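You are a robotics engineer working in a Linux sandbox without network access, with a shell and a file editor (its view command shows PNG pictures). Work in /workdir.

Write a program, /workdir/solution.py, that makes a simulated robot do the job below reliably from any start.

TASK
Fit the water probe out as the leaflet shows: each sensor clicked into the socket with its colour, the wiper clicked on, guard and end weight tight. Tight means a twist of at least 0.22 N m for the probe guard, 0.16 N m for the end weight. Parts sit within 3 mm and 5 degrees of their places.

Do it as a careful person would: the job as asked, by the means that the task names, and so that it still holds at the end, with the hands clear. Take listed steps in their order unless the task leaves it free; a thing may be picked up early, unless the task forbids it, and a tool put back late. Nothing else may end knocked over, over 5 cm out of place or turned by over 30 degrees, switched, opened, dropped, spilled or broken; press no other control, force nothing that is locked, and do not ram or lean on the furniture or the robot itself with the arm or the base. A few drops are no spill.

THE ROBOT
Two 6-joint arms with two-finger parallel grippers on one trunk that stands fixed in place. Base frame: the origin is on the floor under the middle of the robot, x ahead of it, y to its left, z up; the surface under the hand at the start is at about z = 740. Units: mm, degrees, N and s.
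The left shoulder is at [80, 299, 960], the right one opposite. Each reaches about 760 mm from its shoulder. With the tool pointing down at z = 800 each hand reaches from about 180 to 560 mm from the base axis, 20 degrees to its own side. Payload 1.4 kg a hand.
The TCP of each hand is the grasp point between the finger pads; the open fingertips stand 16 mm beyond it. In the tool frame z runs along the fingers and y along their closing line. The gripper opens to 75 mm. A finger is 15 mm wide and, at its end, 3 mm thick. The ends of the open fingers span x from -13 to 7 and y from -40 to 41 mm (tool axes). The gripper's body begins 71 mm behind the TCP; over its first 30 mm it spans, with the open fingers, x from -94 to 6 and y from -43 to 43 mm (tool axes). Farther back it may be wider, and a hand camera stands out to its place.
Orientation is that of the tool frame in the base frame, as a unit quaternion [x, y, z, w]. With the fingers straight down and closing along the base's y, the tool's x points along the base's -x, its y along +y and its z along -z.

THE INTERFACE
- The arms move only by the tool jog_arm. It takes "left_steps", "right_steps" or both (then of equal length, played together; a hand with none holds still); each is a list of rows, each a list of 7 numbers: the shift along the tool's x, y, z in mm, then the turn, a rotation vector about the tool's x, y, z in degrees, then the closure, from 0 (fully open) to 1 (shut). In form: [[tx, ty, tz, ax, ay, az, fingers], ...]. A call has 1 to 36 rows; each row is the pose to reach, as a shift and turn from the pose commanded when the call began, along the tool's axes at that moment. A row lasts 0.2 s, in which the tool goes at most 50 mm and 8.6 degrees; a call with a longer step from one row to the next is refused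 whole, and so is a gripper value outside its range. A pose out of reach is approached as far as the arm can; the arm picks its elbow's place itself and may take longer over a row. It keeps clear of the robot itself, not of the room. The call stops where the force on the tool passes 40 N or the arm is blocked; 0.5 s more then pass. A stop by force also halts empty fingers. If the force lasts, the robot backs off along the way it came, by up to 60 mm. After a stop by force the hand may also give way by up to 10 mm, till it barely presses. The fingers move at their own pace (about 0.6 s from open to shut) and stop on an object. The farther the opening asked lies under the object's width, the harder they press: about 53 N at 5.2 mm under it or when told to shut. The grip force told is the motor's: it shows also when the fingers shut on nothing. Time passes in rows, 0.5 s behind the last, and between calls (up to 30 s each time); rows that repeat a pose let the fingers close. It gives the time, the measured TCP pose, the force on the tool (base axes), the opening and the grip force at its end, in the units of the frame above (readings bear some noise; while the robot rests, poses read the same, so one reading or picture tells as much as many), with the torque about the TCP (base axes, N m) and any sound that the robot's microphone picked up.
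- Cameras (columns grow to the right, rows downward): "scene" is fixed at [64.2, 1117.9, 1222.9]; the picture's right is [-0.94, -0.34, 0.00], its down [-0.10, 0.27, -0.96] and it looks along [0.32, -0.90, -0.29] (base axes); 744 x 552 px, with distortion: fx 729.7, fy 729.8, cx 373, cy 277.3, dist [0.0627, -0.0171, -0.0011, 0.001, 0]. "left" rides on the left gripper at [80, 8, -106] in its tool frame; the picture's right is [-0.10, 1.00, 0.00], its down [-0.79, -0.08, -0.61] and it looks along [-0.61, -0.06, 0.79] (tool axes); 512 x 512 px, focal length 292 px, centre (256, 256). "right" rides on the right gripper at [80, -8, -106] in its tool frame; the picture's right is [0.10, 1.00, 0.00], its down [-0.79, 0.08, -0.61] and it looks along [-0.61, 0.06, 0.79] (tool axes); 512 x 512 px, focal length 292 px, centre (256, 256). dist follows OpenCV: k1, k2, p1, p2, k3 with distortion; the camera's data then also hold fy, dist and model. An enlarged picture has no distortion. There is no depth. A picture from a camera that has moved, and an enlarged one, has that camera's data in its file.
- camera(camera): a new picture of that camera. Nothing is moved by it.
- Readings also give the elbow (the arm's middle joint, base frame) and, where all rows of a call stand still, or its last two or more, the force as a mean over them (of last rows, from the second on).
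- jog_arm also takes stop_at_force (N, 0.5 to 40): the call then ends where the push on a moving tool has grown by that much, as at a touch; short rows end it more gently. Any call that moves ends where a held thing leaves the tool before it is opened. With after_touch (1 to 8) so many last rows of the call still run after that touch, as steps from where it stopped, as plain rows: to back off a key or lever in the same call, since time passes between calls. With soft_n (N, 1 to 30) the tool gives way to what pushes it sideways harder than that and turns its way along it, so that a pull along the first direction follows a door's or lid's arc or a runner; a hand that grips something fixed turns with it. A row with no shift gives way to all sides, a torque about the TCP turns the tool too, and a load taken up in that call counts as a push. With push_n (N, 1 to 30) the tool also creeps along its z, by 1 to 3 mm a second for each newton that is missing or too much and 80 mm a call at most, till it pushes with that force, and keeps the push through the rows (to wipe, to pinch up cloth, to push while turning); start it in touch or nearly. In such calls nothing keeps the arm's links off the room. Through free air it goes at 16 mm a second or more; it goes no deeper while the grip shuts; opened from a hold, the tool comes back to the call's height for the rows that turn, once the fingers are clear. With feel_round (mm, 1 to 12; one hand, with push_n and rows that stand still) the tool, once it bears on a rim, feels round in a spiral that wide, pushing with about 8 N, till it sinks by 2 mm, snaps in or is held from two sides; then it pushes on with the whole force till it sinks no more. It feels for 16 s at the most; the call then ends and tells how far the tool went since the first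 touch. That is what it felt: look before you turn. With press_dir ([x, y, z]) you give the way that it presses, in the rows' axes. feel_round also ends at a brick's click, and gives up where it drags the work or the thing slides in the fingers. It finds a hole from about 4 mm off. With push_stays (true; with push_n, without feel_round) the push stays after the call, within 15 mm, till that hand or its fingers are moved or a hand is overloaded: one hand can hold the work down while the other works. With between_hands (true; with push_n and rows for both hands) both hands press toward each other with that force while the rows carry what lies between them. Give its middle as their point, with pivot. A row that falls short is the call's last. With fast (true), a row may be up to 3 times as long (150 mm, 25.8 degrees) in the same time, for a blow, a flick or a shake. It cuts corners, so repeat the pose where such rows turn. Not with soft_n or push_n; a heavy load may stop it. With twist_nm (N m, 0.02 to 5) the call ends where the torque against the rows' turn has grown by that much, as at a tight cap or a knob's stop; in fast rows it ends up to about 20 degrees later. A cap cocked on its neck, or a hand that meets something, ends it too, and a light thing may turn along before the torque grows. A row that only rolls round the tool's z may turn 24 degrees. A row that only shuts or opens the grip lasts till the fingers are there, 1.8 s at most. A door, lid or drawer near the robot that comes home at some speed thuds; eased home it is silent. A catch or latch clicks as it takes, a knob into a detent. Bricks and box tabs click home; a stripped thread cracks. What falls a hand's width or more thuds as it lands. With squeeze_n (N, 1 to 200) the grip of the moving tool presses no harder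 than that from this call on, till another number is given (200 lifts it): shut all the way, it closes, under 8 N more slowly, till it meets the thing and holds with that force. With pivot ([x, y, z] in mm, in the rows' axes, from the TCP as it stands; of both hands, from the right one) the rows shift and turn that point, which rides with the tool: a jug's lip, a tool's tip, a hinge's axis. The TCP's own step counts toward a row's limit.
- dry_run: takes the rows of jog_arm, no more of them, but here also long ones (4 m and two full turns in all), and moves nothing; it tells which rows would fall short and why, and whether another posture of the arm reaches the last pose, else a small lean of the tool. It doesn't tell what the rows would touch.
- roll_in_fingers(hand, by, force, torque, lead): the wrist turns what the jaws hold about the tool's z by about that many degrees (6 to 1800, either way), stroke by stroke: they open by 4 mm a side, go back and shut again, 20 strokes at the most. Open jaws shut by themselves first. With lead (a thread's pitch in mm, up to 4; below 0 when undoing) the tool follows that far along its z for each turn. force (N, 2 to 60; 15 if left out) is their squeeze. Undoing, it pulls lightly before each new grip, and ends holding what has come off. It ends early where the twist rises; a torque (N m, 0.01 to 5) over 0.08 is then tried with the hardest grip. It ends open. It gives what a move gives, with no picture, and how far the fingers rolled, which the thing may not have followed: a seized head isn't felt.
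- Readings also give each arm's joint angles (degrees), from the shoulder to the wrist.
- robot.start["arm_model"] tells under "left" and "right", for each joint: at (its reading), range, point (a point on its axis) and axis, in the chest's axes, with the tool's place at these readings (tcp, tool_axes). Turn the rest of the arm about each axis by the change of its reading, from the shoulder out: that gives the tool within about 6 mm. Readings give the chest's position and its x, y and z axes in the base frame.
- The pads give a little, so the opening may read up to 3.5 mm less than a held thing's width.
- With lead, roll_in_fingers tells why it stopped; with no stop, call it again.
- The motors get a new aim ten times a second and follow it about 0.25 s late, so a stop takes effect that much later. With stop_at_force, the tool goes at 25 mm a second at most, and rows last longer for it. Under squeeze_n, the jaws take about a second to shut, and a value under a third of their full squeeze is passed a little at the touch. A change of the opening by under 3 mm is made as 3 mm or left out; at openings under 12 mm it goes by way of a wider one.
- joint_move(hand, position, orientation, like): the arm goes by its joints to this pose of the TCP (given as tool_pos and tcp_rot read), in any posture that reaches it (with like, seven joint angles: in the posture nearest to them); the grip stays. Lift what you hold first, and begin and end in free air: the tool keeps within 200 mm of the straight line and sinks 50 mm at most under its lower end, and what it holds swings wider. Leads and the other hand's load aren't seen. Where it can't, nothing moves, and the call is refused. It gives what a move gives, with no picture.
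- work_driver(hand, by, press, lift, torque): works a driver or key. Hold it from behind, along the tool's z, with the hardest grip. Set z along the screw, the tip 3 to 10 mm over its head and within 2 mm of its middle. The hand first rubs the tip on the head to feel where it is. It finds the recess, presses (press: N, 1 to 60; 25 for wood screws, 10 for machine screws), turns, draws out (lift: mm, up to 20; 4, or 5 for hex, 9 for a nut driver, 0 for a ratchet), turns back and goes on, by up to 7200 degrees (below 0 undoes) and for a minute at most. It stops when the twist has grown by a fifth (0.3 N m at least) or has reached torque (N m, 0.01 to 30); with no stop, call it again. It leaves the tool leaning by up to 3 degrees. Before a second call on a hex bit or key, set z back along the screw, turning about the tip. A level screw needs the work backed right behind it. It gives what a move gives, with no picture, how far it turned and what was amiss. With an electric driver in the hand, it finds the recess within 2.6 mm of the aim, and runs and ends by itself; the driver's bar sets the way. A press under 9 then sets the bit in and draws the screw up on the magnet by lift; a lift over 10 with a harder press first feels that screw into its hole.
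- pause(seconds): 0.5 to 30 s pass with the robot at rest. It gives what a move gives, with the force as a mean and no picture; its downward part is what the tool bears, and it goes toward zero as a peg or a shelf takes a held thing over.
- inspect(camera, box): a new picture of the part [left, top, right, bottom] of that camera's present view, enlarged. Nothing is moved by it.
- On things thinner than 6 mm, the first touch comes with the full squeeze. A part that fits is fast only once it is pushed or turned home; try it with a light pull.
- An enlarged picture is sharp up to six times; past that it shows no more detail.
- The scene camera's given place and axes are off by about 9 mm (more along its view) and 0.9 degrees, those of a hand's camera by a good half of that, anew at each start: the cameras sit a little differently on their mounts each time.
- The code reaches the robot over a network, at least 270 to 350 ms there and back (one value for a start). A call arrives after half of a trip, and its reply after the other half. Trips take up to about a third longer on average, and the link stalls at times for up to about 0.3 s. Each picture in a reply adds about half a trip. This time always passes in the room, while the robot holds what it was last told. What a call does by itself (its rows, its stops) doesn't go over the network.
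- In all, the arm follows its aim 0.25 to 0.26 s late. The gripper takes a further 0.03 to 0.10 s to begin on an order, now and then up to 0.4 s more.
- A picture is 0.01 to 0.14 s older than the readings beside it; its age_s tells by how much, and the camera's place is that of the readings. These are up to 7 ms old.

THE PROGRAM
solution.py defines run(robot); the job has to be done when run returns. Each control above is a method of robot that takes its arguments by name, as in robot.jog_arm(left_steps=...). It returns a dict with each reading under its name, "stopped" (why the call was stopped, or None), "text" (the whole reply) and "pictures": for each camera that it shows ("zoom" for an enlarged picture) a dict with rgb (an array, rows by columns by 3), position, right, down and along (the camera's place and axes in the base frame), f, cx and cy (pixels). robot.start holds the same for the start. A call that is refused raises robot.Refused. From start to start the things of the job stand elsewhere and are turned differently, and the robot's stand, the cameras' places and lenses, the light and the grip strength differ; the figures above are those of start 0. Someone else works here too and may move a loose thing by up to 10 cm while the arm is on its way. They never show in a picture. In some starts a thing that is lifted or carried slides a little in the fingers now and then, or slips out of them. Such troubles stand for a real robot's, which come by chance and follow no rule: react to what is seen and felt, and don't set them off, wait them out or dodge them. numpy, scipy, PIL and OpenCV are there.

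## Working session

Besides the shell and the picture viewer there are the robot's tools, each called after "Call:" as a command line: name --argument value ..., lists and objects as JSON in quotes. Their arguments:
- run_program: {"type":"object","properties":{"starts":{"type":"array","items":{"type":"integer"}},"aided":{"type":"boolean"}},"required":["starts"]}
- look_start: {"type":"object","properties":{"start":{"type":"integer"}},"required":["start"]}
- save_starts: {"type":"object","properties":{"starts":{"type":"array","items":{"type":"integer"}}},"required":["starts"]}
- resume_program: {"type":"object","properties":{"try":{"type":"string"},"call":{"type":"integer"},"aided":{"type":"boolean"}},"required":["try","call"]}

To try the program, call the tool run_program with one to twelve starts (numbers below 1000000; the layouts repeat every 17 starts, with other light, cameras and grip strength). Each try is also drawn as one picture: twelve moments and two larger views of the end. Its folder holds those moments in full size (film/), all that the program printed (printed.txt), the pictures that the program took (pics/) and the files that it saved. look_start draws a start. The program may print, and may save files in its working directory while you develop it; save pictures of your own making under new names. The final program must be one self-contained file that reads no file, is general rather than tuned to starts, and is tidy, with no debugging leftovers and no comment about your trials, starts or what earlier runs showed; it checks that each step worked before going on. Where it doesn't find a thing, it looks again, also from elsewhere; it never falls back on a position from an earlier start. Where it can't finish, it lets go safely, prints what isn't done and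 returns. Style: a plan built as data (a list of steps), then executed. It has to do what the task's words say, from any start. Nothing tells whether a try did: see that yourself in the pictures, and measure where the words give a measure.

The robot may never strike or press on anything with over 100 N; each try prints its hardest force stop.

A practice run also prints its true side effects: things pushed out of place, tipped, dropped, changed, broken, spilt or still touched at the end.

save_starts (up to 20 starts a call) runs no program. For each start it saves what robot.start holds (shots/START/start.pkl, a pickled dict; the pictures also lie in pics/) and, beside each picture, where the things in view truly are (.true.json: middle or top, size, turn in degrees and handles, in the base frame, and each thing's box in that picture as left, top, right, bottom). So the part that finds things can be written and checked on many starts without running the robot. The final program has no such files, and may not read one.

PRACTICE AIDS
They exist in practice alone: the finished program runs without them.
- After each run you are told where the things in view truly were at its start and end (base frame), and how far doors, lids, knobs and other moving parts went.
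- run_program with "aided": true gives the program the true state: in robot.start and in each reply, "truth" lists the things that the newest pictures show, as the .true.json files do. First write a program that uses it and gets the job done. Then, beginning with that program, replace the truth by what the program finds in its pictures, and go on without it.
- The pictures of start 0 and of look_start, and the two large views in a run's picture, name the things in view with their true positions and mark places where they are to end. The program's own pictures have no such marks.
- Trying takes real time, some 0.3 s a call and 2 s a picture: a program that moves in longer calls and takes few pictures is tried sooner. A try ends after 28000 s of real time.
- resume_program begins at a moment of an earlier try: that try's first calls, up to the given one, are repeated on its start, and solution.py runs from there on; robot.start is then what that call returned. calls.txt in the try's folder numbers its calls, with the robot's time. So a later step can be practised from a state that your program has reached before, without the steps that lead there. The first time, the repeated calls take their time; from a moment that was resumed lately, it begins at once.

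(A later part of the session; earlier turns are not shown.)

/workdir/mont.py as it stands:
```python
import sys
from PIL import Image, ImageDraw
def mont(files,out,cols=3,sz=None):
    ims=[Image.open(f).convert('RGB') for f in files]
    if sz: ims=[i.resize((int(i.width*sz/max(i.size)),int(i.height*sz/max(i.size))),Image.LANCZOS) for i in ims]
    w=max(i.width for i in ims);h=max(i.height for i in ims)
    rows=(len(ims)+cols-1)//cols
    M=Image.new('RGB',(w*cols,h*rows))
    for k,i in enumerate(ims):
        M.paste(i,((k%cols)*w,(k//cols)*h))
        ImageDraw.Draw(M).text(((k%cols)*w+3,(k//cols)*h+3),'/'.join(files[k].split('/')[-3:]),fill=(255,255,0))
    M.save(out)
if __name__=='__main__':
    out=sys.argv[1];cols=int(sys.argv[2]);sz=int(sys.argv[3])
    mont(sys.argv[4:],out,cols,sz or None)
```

```bash
cd /workdir; D=$(ls -d runs/* | tail -1); grep -E "report|click|stop|Stop|rod|F\[.*, .*, [1-9][0-9]\." $D/say.txt | sed 's/ T\[.*gap/ gap/; s/held.*probe/../' | cut -c1-190; python3 mont.py tmp/a.png 4 480 $(ls $D/dbg/* | tail -12)
```

```text
[12] rod 0.9696969696969697 [425.83 320.31 740.25] [ 0.01 -0.01  1.  ] in tool [ 0.89  0.23 45.84]
[14] rod 0.9473684210526315 [426.66 318.34 740.51] [ 0.01 -0.02  1.  ] in tool [-2.38 -1.04  8.36]
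[29] report 0.96 0.86 off [ 0.93  3.28 -8.35] tilt [-0.86 -0.06  0.  ] .. [512.08  10.24 850.33] [ 0.15 -0.74 57.3 ]
[32]   l t45.0 [515.2  -0.3 906.7] n4 err [0.26 1.62 8.15] [ 0.62 -0.65  0.15] F[-4.0, 0.9, 15.1] gap 11.0/52.9  
[33]   l t46.7 [515.9  -0.5 905.9] n4 err [ 0.96  1.42 11.35] [ 0.44 -1.    0.21] F[-9.2, 2.9, 17.2] gap 11.0/52.6  
[34]   l t48.3 [518.   -1.1 905.1] n4 err [ 3.06  0.82 14.55] [ 0.43 -1.62  0.12] F[-10.0, 4.2, 16.7] gap 11.0/53.1  
[35]   l t49.9 [519.9  -1.1 904. ] n4 err [ 4.96  0.82 17.45] [ 0.17 -2.37  0.28] F[-11.6, 4.0, 21.2] gap 11.0/53.3  
[36]   l t51.5 [520.   -1.2 901.5] n4 err [ 5.06  0.72 18.95] [ 0.17 -2.47  0.79] F[-16.6, 6.6, 24.3] gap 11.0/53.8  heard: snap
[37]   l t53.1 [519.4  -0.8 898.3] n4 err [ 4.46  1.12 19.75] [ 0.23 -2.47  0.95] F[-17.5, 5.5, 24.4] gap 11.0/53.3  
[38] report 0.17 0.97 off [ -1.49  -4.27 -15.9 ] tilt [-3.34  0.34  0.  ] .. [511.13  11.97 845.99] [ 0.88 -0.48 57.29]
[39]   l t54.8 [519.8  -1.1 906. ] n1 err [ 0.4 -0.3  7.7] [-0.   -0.77  0.67] F[-6.2, 0.6, 12.1] gap 11.0/52.7  
[45] rod 1.0 [376.17 223.55 740.78] [ 0.01 -0.02  1.  ] in tool [ 1.48  1.41 45.76]
[47] rod 0.9339622641509434 [376.57 222.73 741.03] [ 0.01 -0.02  1.  ] in tool [-3.1  -0.52  8.14]
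[61]   l t83.9 [496.5  -2.  918.1] n6 err [0.28 2.09 8.33] [ 0.64 -0.6   0.12] F[-5.1, 0.9, 13.0] gap 10.6/53.6  
[62] report 0.94 0.87 off [-0.15  0.01  1.42] tilt [-0.72 -0.6   0.  ] .. [512.53  11.38 848.5 ] [ 0.47 -0.97 57.29]
[63]   l t86.2 [501.4  -4.1 917.4] n4 err [ 5.18 -0.01 11.63] [ 0.01 -2.2   0.4 ] F[-6.0, 1.7, 12.1] gap 10.6/53.1  
[64]   l t87.8 [501.7  -4.2 916.5] n4 err [ 5.48 -0.11 14.73] [ 0.   -2.3   0.41] F[-8.3, 3.5, 15.5] gap 10.6/53.5  
[65]   l t89.5 [501.9  -4.3 915.7] n4 err [ 5.68 -0.21 17.93] [-0.13 -2.8   0.62] F[-8.9, 3.2, 18.3] gap 10.6/53.3  
[66]   l t91.1 [502.2  -4.4 914.9] n4 err [ 5.98 -0.31 21.13] [-0.14 -3.06  0.87] F[-12.5, 5.0, 23.0] gap 10.6/52.9  
[67]   l t92.7 [502.1  -3.9 911.1] n4 err [ 5.88  0.19 21.33] [-0.1  -3.06  0.77] F[-14.2, 4.7, 23.7] gap 10.6/53.2  
[68]   l t94.3 [502.5  -3.8 908.6] n4 err [ 6.28  0.29 22.83] [-0.06 -3.32  0.92] F[-17.3, 5.7, 26.9] gap 10.6/52.6  
[69]   l t96.0 [502.8  -4.3 908.1] n4 err [ 6.58 -0.21 26.33] [ 0.06 -3.84  1.12] F[-19.6, 6.2, 31.1] gap 10.6/52.8  
[70]   l t97.2 [503.   -4.  916.8] n4 err [ 6.78  0.09 39.03] [ 0.16 -4.83  1.58] F[-14.6, 5.7, 11.4] gap 10.6/53.0  stops so far: 1, the hardest at 44 N | stopped in row 3 (left hand): the 
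[71] report 0.95 0.81 off [-2.87 -7.34  1.52] tilt [-3.02 -0.31  0.  ] .. [512.93  12.25 847.96] [ 0.35 -0.9  57.29]
[72]   l t99.0 [503.   -4.2 916.8] n1 err [-0.  -0.2 -0. ] [-0.1   0.01 -0.05] F[-14.0, 6.7, 10.3] gap 10.6/52.7  stops so far: 1, the hardest at 44 N
[73]   l t100.2 [502.9  -6.4 917.1] n2 err [-0.1 -2.4  0.3] [-0.25  0.12 -0.51] F[-12.9, 3.1, 11.6] gap 16.8/0.1  stops so far: 1, the hardest at 44 N
[74]   l t101.8 [494.5  -3.2 930.6] n4 err [  0.29   0.14 -10.74] [ 0.11  0.97 -0.62] F[-0.4, -0.4, -1.7] gap 16.6/0.1  stops so far: 1, the hardest at 44 N
[75]   l t103.0 [494.6  -2.9 970.9] n2 err [  0.39   0.44 -10.44] [ 0.11  0.97 -0.62] F[0.3, 0.9, -5.3] gap 16.6/0.0  stops so far: 1, the hardest at 44 N
[76]   l t106.1 [358.4 260.3 896.1] n11 err [ 2.01  1.37 -7.25] [-0.28  0.84 -0.31] F[4.0, -1.5, -0.2] gap 25.5/0.0  stops so far: 1, the hardest at 44 N
[77]   l t107.3 [359.5 258.2 838.6] n2 err [ 0.26  1.37 -6.97] [-0.17  1.04 -0.69] F[0.3, 2.5, 3.1] gap 25.5/0.0  stops so far: 1, the hardest at 44 N
[78] rod 0.9692307692307692 [393.01 255.25 740.53] [ 0.01 -0.02  1.  ] in tool [ 0.73  0.86 46.93]
[79]   l t109.1 [386.4 254.1 810.2] n2 err [-1.08  0.67 -8.69] [ 0.04  0.96 -0.58] F[-3.1, 0.9, 2.3] gap 25.5/0.0  stops so far: 1, the hardest at 44 N
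[80] rod 0.9774436090225563 [393.53 254.47 740.45] [ 0.01 -0.02  1.  ] in tool [-2.59  0.05  8.41]
[81]   l t111.0 [387.5 254.6 810.8] n2 err [ 0.02  1.17 -8.09] [-0.06  0.86 -0.37] F[-2.4, -0.4, 0.2] gap 10.8/53.3  stops so far: 1, the hardest at 44 N
[82]   l t112.9 [387.3 254.5 860.5] n5 err [-0.18  1.07 -8.39] [-0.    1.11 -0.48] F[0.2, 0.0, -3.4] gap 10.8/53.0  stops so far: 1, the hardest at 44 N
[83]   l t114.7 [389.7 254.2 990. ] n5 err [ 2.22  0.77 -8.89] [-0.05  1.22 -0.38] F[0.1, 0.6, -4.3] gap 10.8/52.8  stops so far: 1, the hardest at 44 N
[85]   l t117.9 [520.1  24.4 988.7] n9 err [  0.77   0.42 -10.71] [ 0.02  0.73 -0.49] F[-7.6, 4.6, -3.2] gap 10.8/52.9  stops so far: 1, the hardest at 44 N
[86]   l t119.3 [517.8  23.6 925. ] n3 err [-0.1   0.08 -8.16] [-0.31  1.12 -0.57] F[2.6, -2.6, 1.3] gap 10.8/53.4  stops so far: 1, the hardest at 44 N
[88]   l t121.1 [513.7  21.8 922.4] n1 err [ -0.6    0.01 -10.84] [-0.04  1.32 -0.49] F[-1.4, 1.7, 0.0] gap 10.8/52.8  stops so far: 1, the hardest at 44 N
[90]   l t122.8 [514.4  21.7 925.5] n1 err [ -0.1   -0.19 -10.73] [ 0.05  1.51 -0.58] F[0.4, -1.0, -0.9] gap 10.8/53.2  stops so far: 1, the hardest at 44 N
[92]   l t125.5 [514.5  22.6 910.7] n6 err [ 0.    0.71 -8.53] [-0.01  1.41 -0.48] F[1.5, -0.8, 0.9] gap 10.8/53.1  stops so far: 1, the hardest at 44 N
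[93] report 0.92 0.95 off [ 0.78  3.14 -9.07] tilt [ 3.   -0.88  0.  ] .. [511.74   9.69 849.82] [ 0.19 -0.77 57.29]
[94]   l t127.8 [514.4  22.3 908.4] n4 err [-0.1   0.41 -6.83] [ 0.03  1.25 -0.58] F[-1.6, 0.1, 4.6] gap 10.8/52.6  stops so far: 1, the hardest at 44 N
[95]   l t129.4 [514.6  23.4 907.3] n4 err [ 0.1   1.51 -3.93] [ 0.25  0.72 -0.33] F[-2.3, 0.5, 9.4] gap 10.8/53.0  stops so far: 1, the hardest at 44 N
[96]   l t131.1 [515.2  23.4 906.3] n4 err [ 0.7   1.51 -0.93] [ 0.26  0.26 -0.16] F[-5.8, 1.8, 12.2] gap 10.8/52.9  stops so far: 1, the hardest at 44 N
[97]   l t132.7 [517.3  22.7 905.1] n4 err [2.8  0.81 1.87] [ 0.09 -0.5  -0.21] F[-8.3, 3.9, 15.9] gap 10.8/52.8  stops so far: 1, the hardest at 44 N
[98]   l t134.3 [519.3  22.  904.6] n4 err [4.8  0.11 5.37] [-0.02 -1.26 -0.1 ] F[-8.9, 2.7, 17.1] gap 10.8/52.8  stops so far: 1, the hardest at 44 N
[99]   l t135.9 [520.1  22.  903.6] n4 err [5.6  0.11 8.37] [-0.04 -1.52 -0.1 ] F[-14.3, 4.6, 22.0] gap 10.8/52.7  stops so far: 1, the hardest at 44 N
[100]   l t137.6 [520.1  22.2 901. ] n4 err [5.6  0.31 9.77] [ 0.25 -1.8   0.05] F[-16.5, 5.4, 24.1] gap 10.8/53.1  stops so far: 1, the hardest at 44 N
[101]   l t139.2 [520.   22.4 897.7] n4 err [ 5.5   0.51 10.47] [ 0.49 -1.92  0.05] F[-18.2, 4.5, 24.2] gap 10.8/53.3  stops so far: 1, the hardest at 44 N
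[102] report 0.13 0.96 off [ -1.28  -5.37 -21.42] tilt [ 0.21 -1.31  0.  ] .. [509.26  12.67 850.27] [ 0.06 -0.7  57.3 ]
[103]   l t140.8 [520.9  21.9 903.4] n1 err [ 0.9 -0.5  5.7] [ 0.3  -0.69 -0.21] F[-22.8, 8.5, 20.4] gap 10.8/52.6  stops so far: 1, the hardest at 44 N
[104]   l t142.0 [521.   23.4 890.6] n2 err [ 1.   1.  -7.1] [ 0.13  0.35 -0.21] F[-2.1, 0.6, 2.1] gap 16.8/0.2  stops so far: 1, the hardest at 44 N
[105]   l t143.7 [512.5  24.  911.6] n4 err [  1.71   0.45 -10.47] [ 0.02  0.87 -0.41] F[-0.1, 0.3, -1.5] gap 16.8/0.2  stops so far: 1, the hardest at 44 N
[106]   l t144.9 [512.8  23.5 951.8] n2 err [  2.01  -0.05 -10.27] [ 0.03  0.97 -0.42] F[-1.4, 0.6, -4.4] gap 16.8/0.1  stops so far: 1, the hardest at 44 N
[107]   l t147.9 [376.1 289.7 896.4] n11 err [ 3.02  2.26 -6.95] [-0.03  0.95 -0.38] F[5.7, -1.6, -1.1] gap 25.8/0.2  stops so far: 1, the hardest at 44 N
[108]   l t149.2 [375.8 286.9 838.5] n2 err [ 0.84  1.94 -6.75] [-0.14  0.89 -0.28] F[0.4, 0.3, -3.5] gap 25.8/0.1  stops so far: 1, the hardest at 44 N
[109] rod 1.0 [408.81 287.   740.77] [ 0.01 -0.02  1.  ] in tool [ 1.12  0.34 46.25]
[110]   l t151.0 [402.4 284.7 810.5] n2 err [-0.39  0.72 -8.4 ] [-0.18  0.94 -0.21] F[-2.9, 1.3, 1.9] gap 25.8/0.0  stops so far: 1, the hardest at 44 N
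[111] rod 1.0 [409.2  286.57 740.92] [ 0.02 -0.02  1.  ] in tool [-2.65  0.94  8.22]
[112]   l t153.0 [403.5 285.1 810.8] n2 err [ 0.71  1.12 -8.1 ] [-0.12  0.94 -0.06] F[-0.9, -0.1, 0.1] gap 11.0/52.8  stops so far: 1, the hardest at 44 N
[113]   l t154.8 [403.9 285.1 859.8] n5 err [ 1.11  1.12 -9.1 ] [-0.18  1.2  -0.22] F[-1.4, 0.8, -3.5] gap 10.8/53.0  stops so far: 1, the hardest at 44 N
[114]   l t156.6 [406.7 285.4 990.2] n5 err [ 3.91  1.42 -8.7 ] [-0.18  1.2  -0.22] F[-2.3, 0.1, -3.6] gap 10.8/53.0  stops so far: 1, the hardest at 44 N
[116]   l t160.0 [493.7  24.9 993.7] n10 err [ 1.86  0.18 -8.08] [ 0.07  0.83 -0.6 ] F[-5.5, 5.4, -3.2] gap 10.8/53.0  stops so far: 1, the hardest at 44 N
[117]   l t161.4 [490.4  25.  924.1] n3 err [ 0.74  0.45 -8.77] [ 0.06  1.29 -0.17] F[0.9, -0.9, 2.3] gap 10.8/53.0  stops so far: 1, the hardest at 44 N
[119]   l t163.2 [495.9  20.3 923.6] n1 err [ 0.08  0.51 -9.05] [-0.1   0.79 -0.19] F[-5.0, 5.6, -1.1] gap 10.8/52.6  stops so far: 1, the hardest at 44 N
[121]   l t164.9 [497.9  20.4 923.9] n1 err [ 0.46  0.77 -8.7 ] [ 0.17  0.77 -0.28] F[-5.2, 4.4, -1.3] gap 10.8/53.0  stops so far: 1, the hardest at 44 N
[123]   l t166.6 [499.7  20.9 923.6] n1 err [ 0.82  0.27 -8.62] [ 0.15  0.84 -0.38] F[-2.0, 1.1, -0.2] gap 10.8/52.8  stops so far: 1, the hardest at 44 N
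[125]   l t169.2 [504.3  18.6 918.1] n6 err [ 5.42 -2.03  2.88] [-0.72 -1.09 -0.18] F[-1.8, -0.5, 11.8] gap 10.8/52.6  stops so far: 1, the hardest at 44 N
[126] report 0.96 0.8 off [-4.5  -5.86  1.76] tilt [ 0.18  0.34 -0.  ] .. [512.17  11.95 847.78] [ 0.58 -1.01 57.29]
[127]   l t171.6 [504.4  18.3 917.1] n4 err [ 5.52 -2.33  5.88] [-0.79 -1.34 -0.08] F[-5.7, 0.3, 15.5] gap 10.8/52.7  stops so far: 1, the hardest at 44 N
[128]   l t173.2 [504.7  18.6 916.4] n4 err [ 5.82 -2.03  9.18] [-0.66 -1.61 -0.14] F[-8.3, 3.2, 19.5] gap 10.8/52.8  stops so far: 1, the hardest at 44 N
[129]   l t174.8 [504.5  17.9 914.7] n4 err [ 5.62 -2.73 11.48] [-0.58 -1.98 -0.09] F[-11.6, 4.1, 23.2] gap 10.8/53.1  stops so far: 1, the hardest at 44 N
[130]   l t176.4 [504.5  18.  911.8] n4 err [ 5.62 -2.63 12.58] [-0.48 -1.99 -0.04] F[-12.5, 3.5, 23.5] gap 10.8/52.8  stops so far: 1, the hardest at 44 N
[131]   l t178.1 [504.6  18.1 909.2] n4 err [ 5.72 -2.53 13.98] [-0.39 -2.25  0.  ] F[-16.8, 4.3, 27.9] gap 11.0/53.5  stops so far: 1, the hardest at 44 N
[132]   l t179.9 [505.3  17.6 917.3] n4 err [ 6.42 -3.03 26.08] [-0.44 -3.48  0.16] F[-14.1, 5.8, 11.2] gap 11.0/53.3  stops so far: 2, the hardest at 44 N | stopped in row 4 (left hand): th
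[133] report 0.94 0.95 off [-4.51 -4.5   1.95] tilt [ 1.05 -0.51  0.  ] .. [512.88  12.26 847.34] [ 0.56 -1.09 57.29]
[134]   l t181.6 [505.3  17.4 917.4] n1 err [ 0.  -0.2  0.1] [ 0.05 -0.   -0.1 ] F[-14.0, 6.0, 11.3] gap 11.0/53.0  stops so far: 2, the hardest at 44 N
[135]   l t183.0 [504.   19.1 909. ] n2 err [-1.3  1.5 -8.3] [ 0.42  1.35 -0.12] F[-2.8, 1.7, 1.1] gap 17.0/0.1  heard: thud, thud | stops so far: 2, the hardest at 44 N
[136]   l t184.7 [498.4  18.6 931.6] n4 err [  0.99  -0.05 -10.53] [ 0.2   1.22 -0.22] F[0.7, 0.7, -1.9] gap 17.0/0.0  stops so far: 2, the hardest at 44 N
[137]   l t185.9 [499.3  18.3 971. ] n2 err [  1.89  -0.35 -11.13] [ 0.25  1.21 -0.32] F[-1.2, 1.2, -2.9] gap 17.0/0.0  stops so far: 2, the hardest at 44 N
[138]   l t188.5 [327.9 203.2 918.9] n9 err [ 1.65  0.83 -5.45] [0.12 0.85 0.21] F[4.3, -1.2, 2.2] gap 26.0/0.1  stops so far: 2, the hardest at 44 N
[139]   l t189.7 [328.6 200.8 858.6] n2 err [-0.61  0.95 -6.18] [0.01 0.96 0.12] F[-0.7, 0.4, 3.4] gap 26.0/0.0  stops so far: 2, the hardest at 44 N
[140] rod 0.9875776397515528 [361.04 191.33 741.34] [-0.   -0.01  1.  ] in tool [-0.31  1.48 45.51]
[141]   l t191.5 [354.2 191.9 833.8] n2 err [-1.8   0.58 -6.08] [-0.02  1.35 -0.04] F[-3.1, 1.3, 1.2] gap 26.0/0.1  stops so far: 2, the hardest at 44 N
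[142] rod 0.9875 [360.58 190.54 741.3 ] [ 0.   -0.01  1.  ] in tool [-0.78 -0.05  8.99]
[143]   l t193.4 [354.6 191.9 833.7] n2 err [-1.4   0.58 -6.18] [0.03 0.98 0.01] F[0.9, 1.3, 2.4] gap 10.6/52.9  stops so far: 2, the hardest at 44 N
[144]   l t195.3 [355.  192.9 881.8] n5 err [-1.    1.58 -8.08] [0.27 1.2  0.1 ] F[0.3, -0.5, -3.0] gap 10.6/52.8  stops so far: 2, the hardest at 44 N
[145]   l t197.1 [ 356.6  192.3 1011.7] n5 err [ 0.6   0.98 -8.18] [ 0.19  1.06 -0.05] F[-0.8, 0.8, -3.2] gap 10.6/52.8  stops so far: 2, the hardest at 44 N
[147]   l t200.1 [ 506.8   15.  1009. ] n8 err [ -1.04   3.03 -10.67] [ 1.07  1.42 -0.18] F[-7.5, 7.5, -4.0] gap 10.6/52.9  stops so far: 2, the hardest at 44 N
[148]   l t201.1 [ 507.8   13.1 1010.9] n1 err [ -1.56   5.77 -12.35] [ 1.71  1.93 -0.06] F[-5.6, 4.8, -2.2] gap 10.3/52.6  stops so far: 2, the hardest at 44 N
[150]   l t202.8 [ 507.5   12.4 1011. ] n1 err [ -2.3    7.71 -14.5 ] [2.47 2.44 0.  ] F[-7.1, 6.5, -4.1] gap 10.3/52.6  stops so far: 2, the hardest at 44 N
[152]   l t204.4 [ 507.1   12.3 1010.7] n1 err [ -3.29   9.44 -16.93] [3.26 2.77 0.02] F[-1.5, 1.8, -2.5] gap 10.3/53.1  stops so far: 2, the hardest at 44 N
[154]   l t206.2 [ 508.5   11.6 1014.5] n1 err [ -3.03  10.45 -15.41] [3.25 2.66 0.14] F[-7.5, 7.1, -2.7] gap 10.6/53.5  stops so far: 2, the hardest at 44 N
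[156]   l t208.1 [508.5  14.3 986.6] n1 err [ -2.69  13.87 -14.72] [4.36 2.15 0.41] F[4.0, -1.6, 5.3] gap 10.6/53.2  stops so far: 2, the hardest at 44 N
[158]   l t209.7 [510.2  -2.9 992.4] n1 err [ -0.59   4.35 -12.49] [1.49 1.56 0.05] F[-4.9, 4.2, -2.1] gap 10.6/53.1  heard: thud | stops so far: 2, the hardest at 44 N
[160]   l t211.4 [509.1   3.1 972.3] n1 err [ -0.32   0.69 -10.56] [ 0.09  1.23 -0.13] F[7.0, -6.3, 0.0] gap 10.6/52.9  heard: thud | stops so far: 2, the hardest at 44 N
[162]   l t213.0 [510.9  10.8 970.7] n1 err [  0.56   0.03 -11.24] [ 0.17  1.41 -0.09] F[-2.8, 2.0, -1.3] gap 10.6/53.1  stops so far: 2, the hardest at 44 N
[164]   l t214.6 [508.3  12.  952.4] n1 err [-0.35  0.8  -8.88] [ 0.1   1.38 -0.05] F[4.5, -2.1, 1.3] gap 10.6/53.1  stops so far: 2, the hardest at 44 N
[166]   l t216.3 [509.7   9.7 949.4] n1 err [-0.08  1.17 -9.92] [ 0.13  1.21 -0.11] F[-6.3, 5.5, -2.0] gap 10.6/52.9  stops so far: 2, the hardest at 44 N
[168]   l t218.9 [512.1   8.8 935.9] n6 err [ 2.32  0.27 -6.42] [-0.22  0.62  0.01] F[2.2, -1.9, 2.7] gap 10.6/53.3  stops so far: 2, the hardest at 44 N
[169] report 0.98 1.0 off [-1.46 -4.36 -8.85] tilt [-0.99  0.49  0.  ] .. [511.53  10.46 850.03] [ 0.51 -0.94 57.29]
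[170]   l t221.1 [511.8   8.8 933.9] n4 err [ 2.02  0.27 -4.42] [-0.34  0.37 -0.04] F[-3.0, 2.1, 4.9] gap 10.6/53.1  stops so far: 2, the hardest at 44 N
[171]   l t222.8 [512.7   9.3 933.3] n4 err [ 2.92  0.77 -1.02] [-0.11 -0.01  0.21] F[-1.3, 1.0, 9.6] gap 10.6/52.9  stops so far: 2, the hardest at 44 N
[172]   l t224.3 [512.7   9.4 932.4] n4 err [2.92 0.87 2.08] [-0.07 -0.16  0.36] F[-6.9, 1.7, 11.8] gap 10.6/53.6  stops so far: 2, the hardest at 44 N
[173]   l t226.0 [513.1   9.8 931.1] n4 err [3.32 1.27 4.78] [-0.05 -0.68  0.52] F[-9.5, 2.6, 17.9] gap 10.6/52.9  stops so far: 2, the hardest at 44 N
[174]   l t227.6 [513.3   9.6 930.3] n4 err [3.52 1.07 7.98] [-0.08 -1.14  0.78] F[-10.9, 3.2, 19.3] gap 10.6/53.1  stops so far: 2, the hardest at 44 N
[175]   l t229.2 [513.5   9.6 928.4] n4 err [ 3.72  1.07 10.08] [-0.11 -1.39  0.78] F[-15.6, 4.8, 22.6] gap 10.6/53.2  stops so far: 2, the hardest at 44 N
[176]   l t230.8 [513.3   9.6 925.1] n4 err [ 3.52  1.07 10.78] [ 0.21 -1.42  0.92] F[-16.1, 6.4, 22.4] gap 10.6/53.4  stops so far: 2, the hardest at 44 N
[177]   l t232.5 [513.8   9.6 923.3] n4 err [ 4.02  1.07 12.98] [ 0.08 -1.77  1.14] F[-20.1, 8.5, 24.4] gap 10.6/53.3  stops so far: 2, the hardest at 44 N
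[178] report 0.2 1.0 off [ -3.31 -10.28 -25.8 ] tilt [-3.62  0.38  0.  ] .. [511.31  12.62 854.33] [ 0.96 -0.52 57.29]
[179]   l t234.1 [514.5   9.9 929.8] n1 err [0.7 0.3 6.5] [ 0.11 -0.78  0.71] F[-15.0, 4.0, 21.5] gap 10.6/53.0  stops so far: 2, the hardest at 44 N
[180]   l t235.5 [522.1   6.1 927.4] n2 err [ 8.3 -3.5  4.1] [-1.38 -2.06  0.43] F[0.5, -0.7, 6.9] gap 16.6/0.1  stops so far: 2, the hardest at 44 N
[181]   l t237.1 [506.5  11.4 937.3] n4 err [  0.99   0.93 -10.71] [0.42 0.84 0.04] F[-4.6, 5.5, -2.1] gap 16.6/0.0  stops so far: 2, the hardest at 44 N
[182]   l t238.3 [506.3  11.1 976.7] n2 err [  0.79   0.63 -11.31] [ 0.32  0.85 -0.01] F[-1.7, 3.3, -3.1] gap 16.6/0.0  stops so far: 2, the hardest at 44 N
[183]   l t241.1 [309.5 172.1 881.4] n10 err [ 0.66  1.1  -4.26] [-0.14  0.75  0.09] F[3.7, -3.0, 0.6] gap 60.3/0.0  stops so far: 2, the hardest at 44 N
[184]   l t242.6 [310.8 168.6 819.6] n3 err [-1.76  1.01 -5.31] [ 0.    1.17 -0.07] F[-0.3, 0.2, 2.7] gap 60.3/0.0  stops so far: 2, the hardest at 44 N
[185] rod 0.49122807017543857 [343.11 154.24 763.32] [-0.01  0.    1.  ] in tool [-5.16  2.24 48.73]
[186]   l t244.4 [335.6 157.3 791.8] n2 err [-3.12  0.92 -6.44] [-0.02  1.23 -0.29] F[-2.3, -0.3, 3.5] gap 60.3/0.0  stops so far: 2, the hardest at 44 N
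[187] rod 0.43859649122807015 [343.58 154.72 763.81] [-0.01  0.01  1.  ] in tool [-2.13  1.51  9.73]
[188]   l t246.5 [336.1 154.8 791.9] n2 err [-2.62 -1.58 -6.34] [-0.12  1.25 -0.33] F[-2.8, -0.1, 2.1] gap 26.5/52.8  stops so far: 2, the hardest at 44 N
```

View /workdir/tmp/a.png

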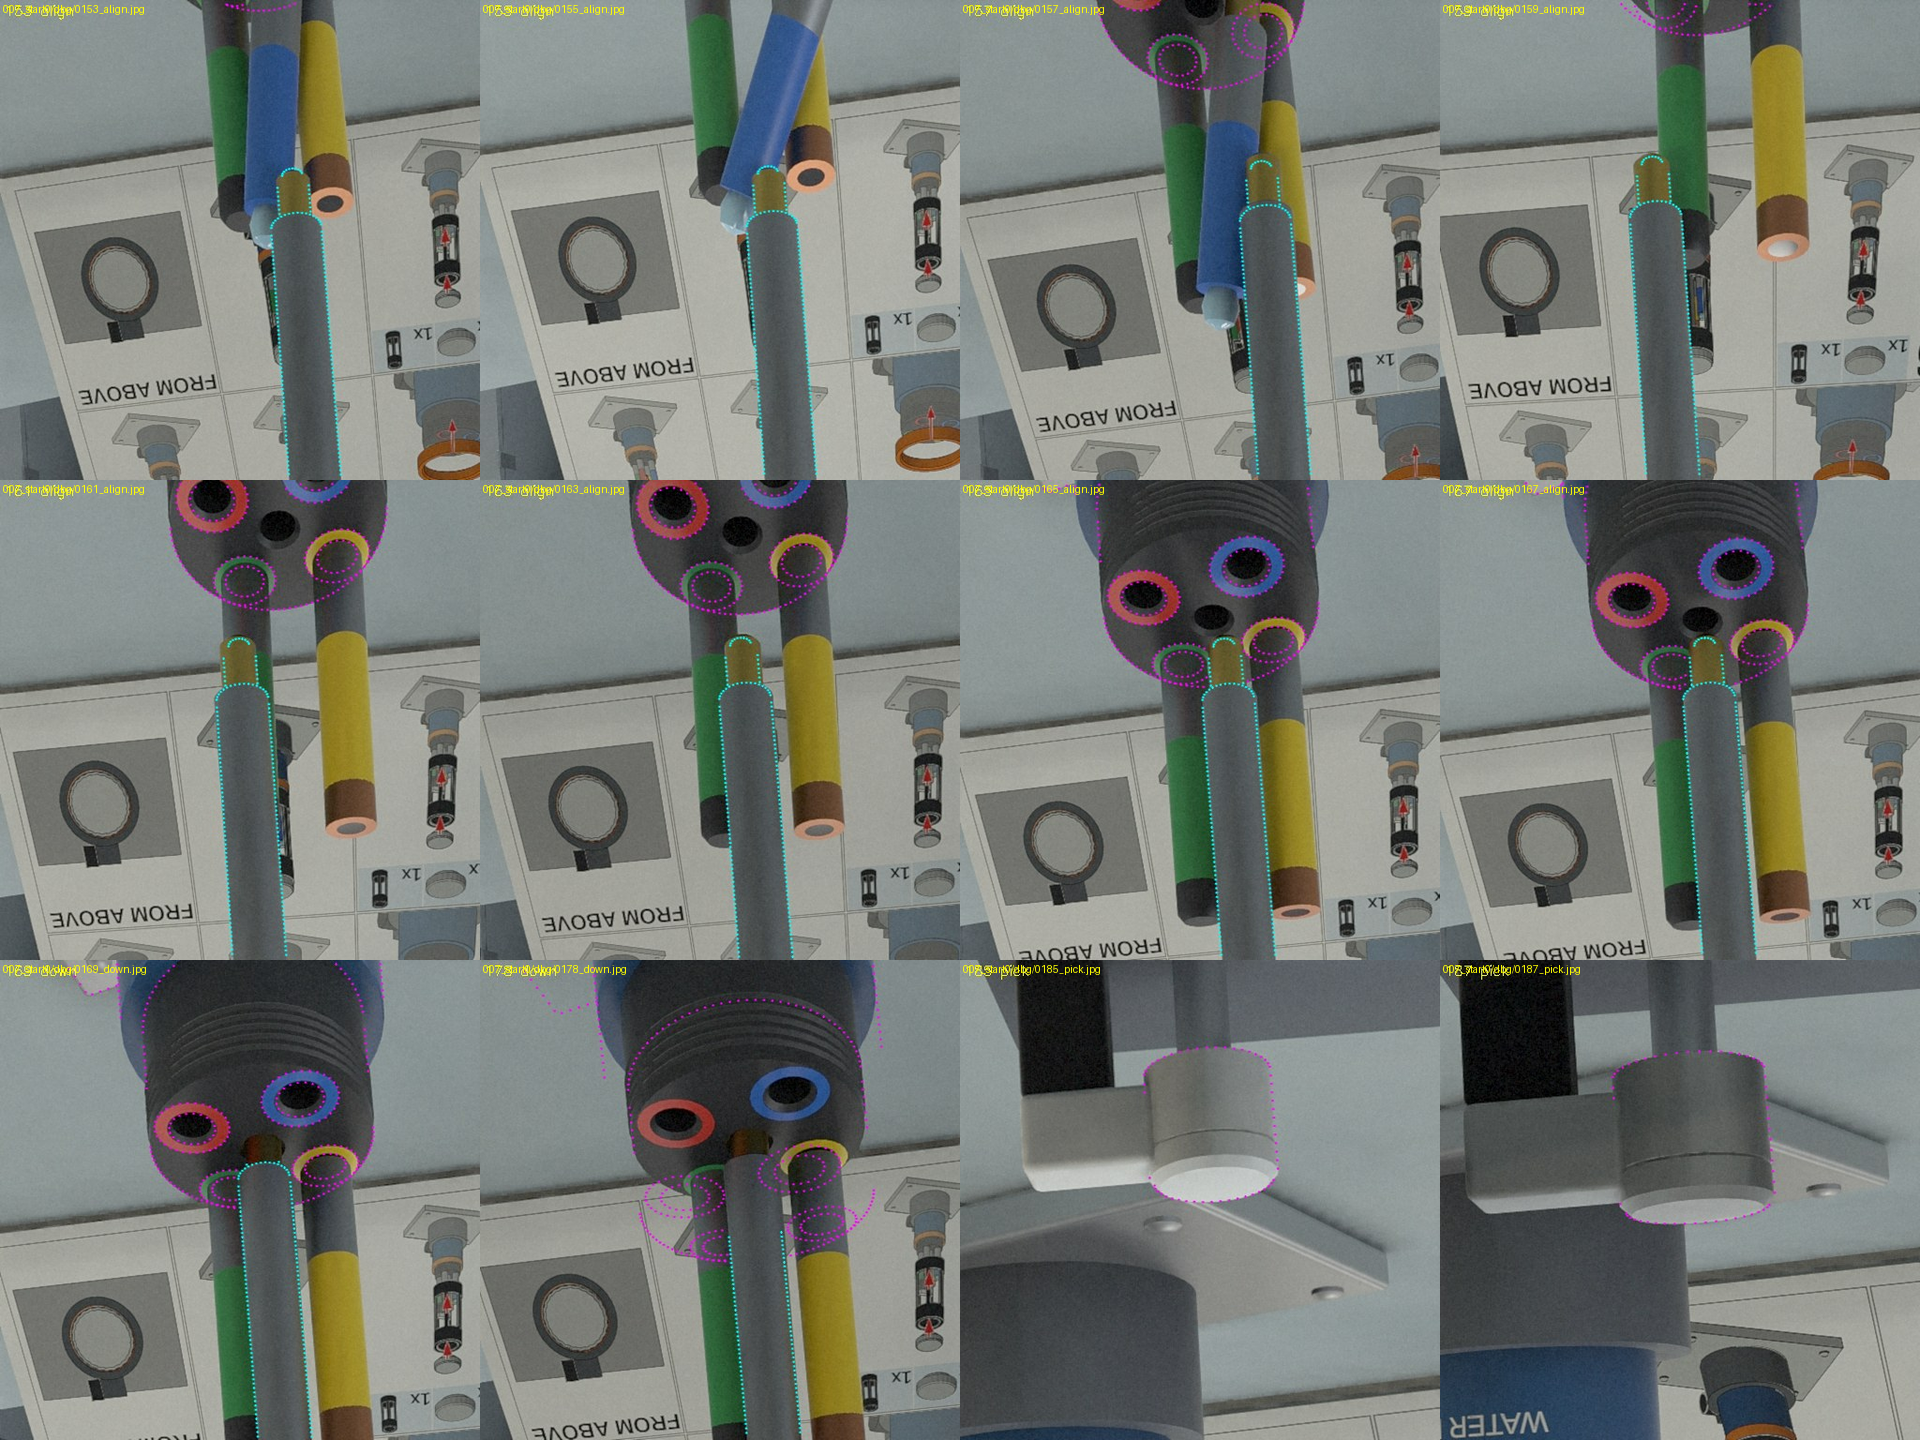

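```bash
cd /workdir && ls -la . src runs | head -80 && wc -l src/*.py *.py && cat mk.sh
```

```text
.:
total 144
drwxr-xr-x  9 agent agent  4096 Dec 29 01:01 .
drwxr-xr-x 22 root  root   4096 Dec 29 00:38 ..
drwxr-xr-x  2 agent agent  4096 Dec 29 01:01 __pycache__
-rw-r--r--  1 agent agent  2818 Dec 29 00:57 cal_fing.py
-rw-r--r--  1 agent agent  2686 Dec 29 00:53 cal_guard.py
-rw-r--r--  1 agent agent  1940 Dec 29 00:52 cal_holder.py
-rw-r--r--  1 agent agent  2555 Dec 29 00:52 cal_probe.py
-rw-r--r--  1 agent agent  2157 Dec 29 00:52 calib.py
-rw-r--r--  1 agent agent  1955 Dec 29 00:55 dev.py
-rw-r--r--  1 agent agent  2094 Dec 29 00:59 devhooks.py
-rw-r--r--  1 agent agent  1042 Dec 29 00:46 exp1.py
-rw-r--r--  1 agent agent  1280 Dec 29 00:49 exp2.py
-rw-r--r--  1 agent agent  1767 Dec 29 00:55 exp3.py
-rw-r--r--  1 agent agent   782 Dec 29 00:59 exp4.py
-rw-r--r--  1 agent agent  1640 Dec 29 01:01 exp5.py
-rw-r--r--  1 agent agent  2359 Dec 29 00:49 exp_base.py
-rw-r--r--  1 agent agent  3741 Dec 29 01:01 expc.py
-rw-r--r--  1 agent agent   912 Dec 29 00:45 lib0.py
-rwxr-xr-x  1 agent agent   129 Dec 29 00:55 mk.sh
-rw-r--r--  1 agent agent   714 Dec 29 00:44 mont.py
drwxr-xr-x  2 agent agent  4096 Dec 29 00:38 pics
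drwxr-xr-x  9 agent agent  4096 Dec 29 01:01 runs
drwxr-xr-x 19 agent agent  4096 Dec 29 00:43 shots
-rw-r--r--  1 agent agent 37808 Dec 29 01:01 solution.py
drwxr-xr-x  2 agent agent  4096 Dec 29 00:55 src
drwxr-xr-x  3 agent agent  4096 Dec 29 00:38 start0
drwxr-xr-x  2 agent agent  4096 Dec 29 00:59 tmp

runs:
total 36
drwxr-xr-x 9 agent agent 4096 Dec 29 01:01 .
drwxr-xr-x 9 agent agent 4096 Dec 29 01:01 ..
drwxr-xr-x 4 agent agent 4096 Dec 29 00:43 002_start0
drwxr-xr-x 4 agent agent 4096 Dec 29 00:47 003_start0
drwxr-xr-x 4 agent agent 4096 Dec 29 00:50 004_start7
drwxr-xr-x 5 agent agent 4096 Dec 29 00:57 005_start0
drwxr-xr-x 5 agent agent 4096 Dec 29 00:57 005_start7
drwxr-xr-x 5 agent agent 4096 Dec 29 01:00 006_start0
drwxr-xr-x 5 agent agent 4096 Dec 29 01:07 007_start0

src:
total 48
drwxr-xr-x 2 agent agent  4096 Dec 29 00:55 .
drwxr-xr-x 9 agent agent  4096 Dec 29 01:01 ..
-rw-r--r-- 1 agent agent  2550 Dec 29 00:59 a_geom.py
-rw-r--r-- 1 agent agent  5451 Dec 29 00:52 b_shapes.py
-rw-r--r-- 1 agent agent  4429 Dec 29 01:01 c_parts.py
-rw-r--r-- 1 agent agent 10823 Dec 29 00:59 d_vision.py
-rw-r--r-- 1 agent agent  7080 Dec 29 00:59 e_arm.py
  106 src/a_geom.py
  127 src/b_shapes.py
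   95 src/c_parts.py
  208 src/d_vision.py
  155 src/e_arm.py
   44 cal_fing.py
   36 cal_guard.py
   26 cal_holder.py
   40 cal_probe.py
   37 calib.py
   35 dev.py
   33 devhooks.py
   20 exp1.py
   26 exp2.py
   26 exp3.py
   14 exp4.py
   24 exp5.py
   39 exp_base.py
   53 expc.py
   18 lib0.py
   15 mont.py
  801 solution.py
 1978 total
#!/bin/bash
# mk.sh upto exp.py
cd /workdir; cat src/[a-$1]_*.py devhooks.py $2 > solution.py; python3 -m py_compile solution.py
```

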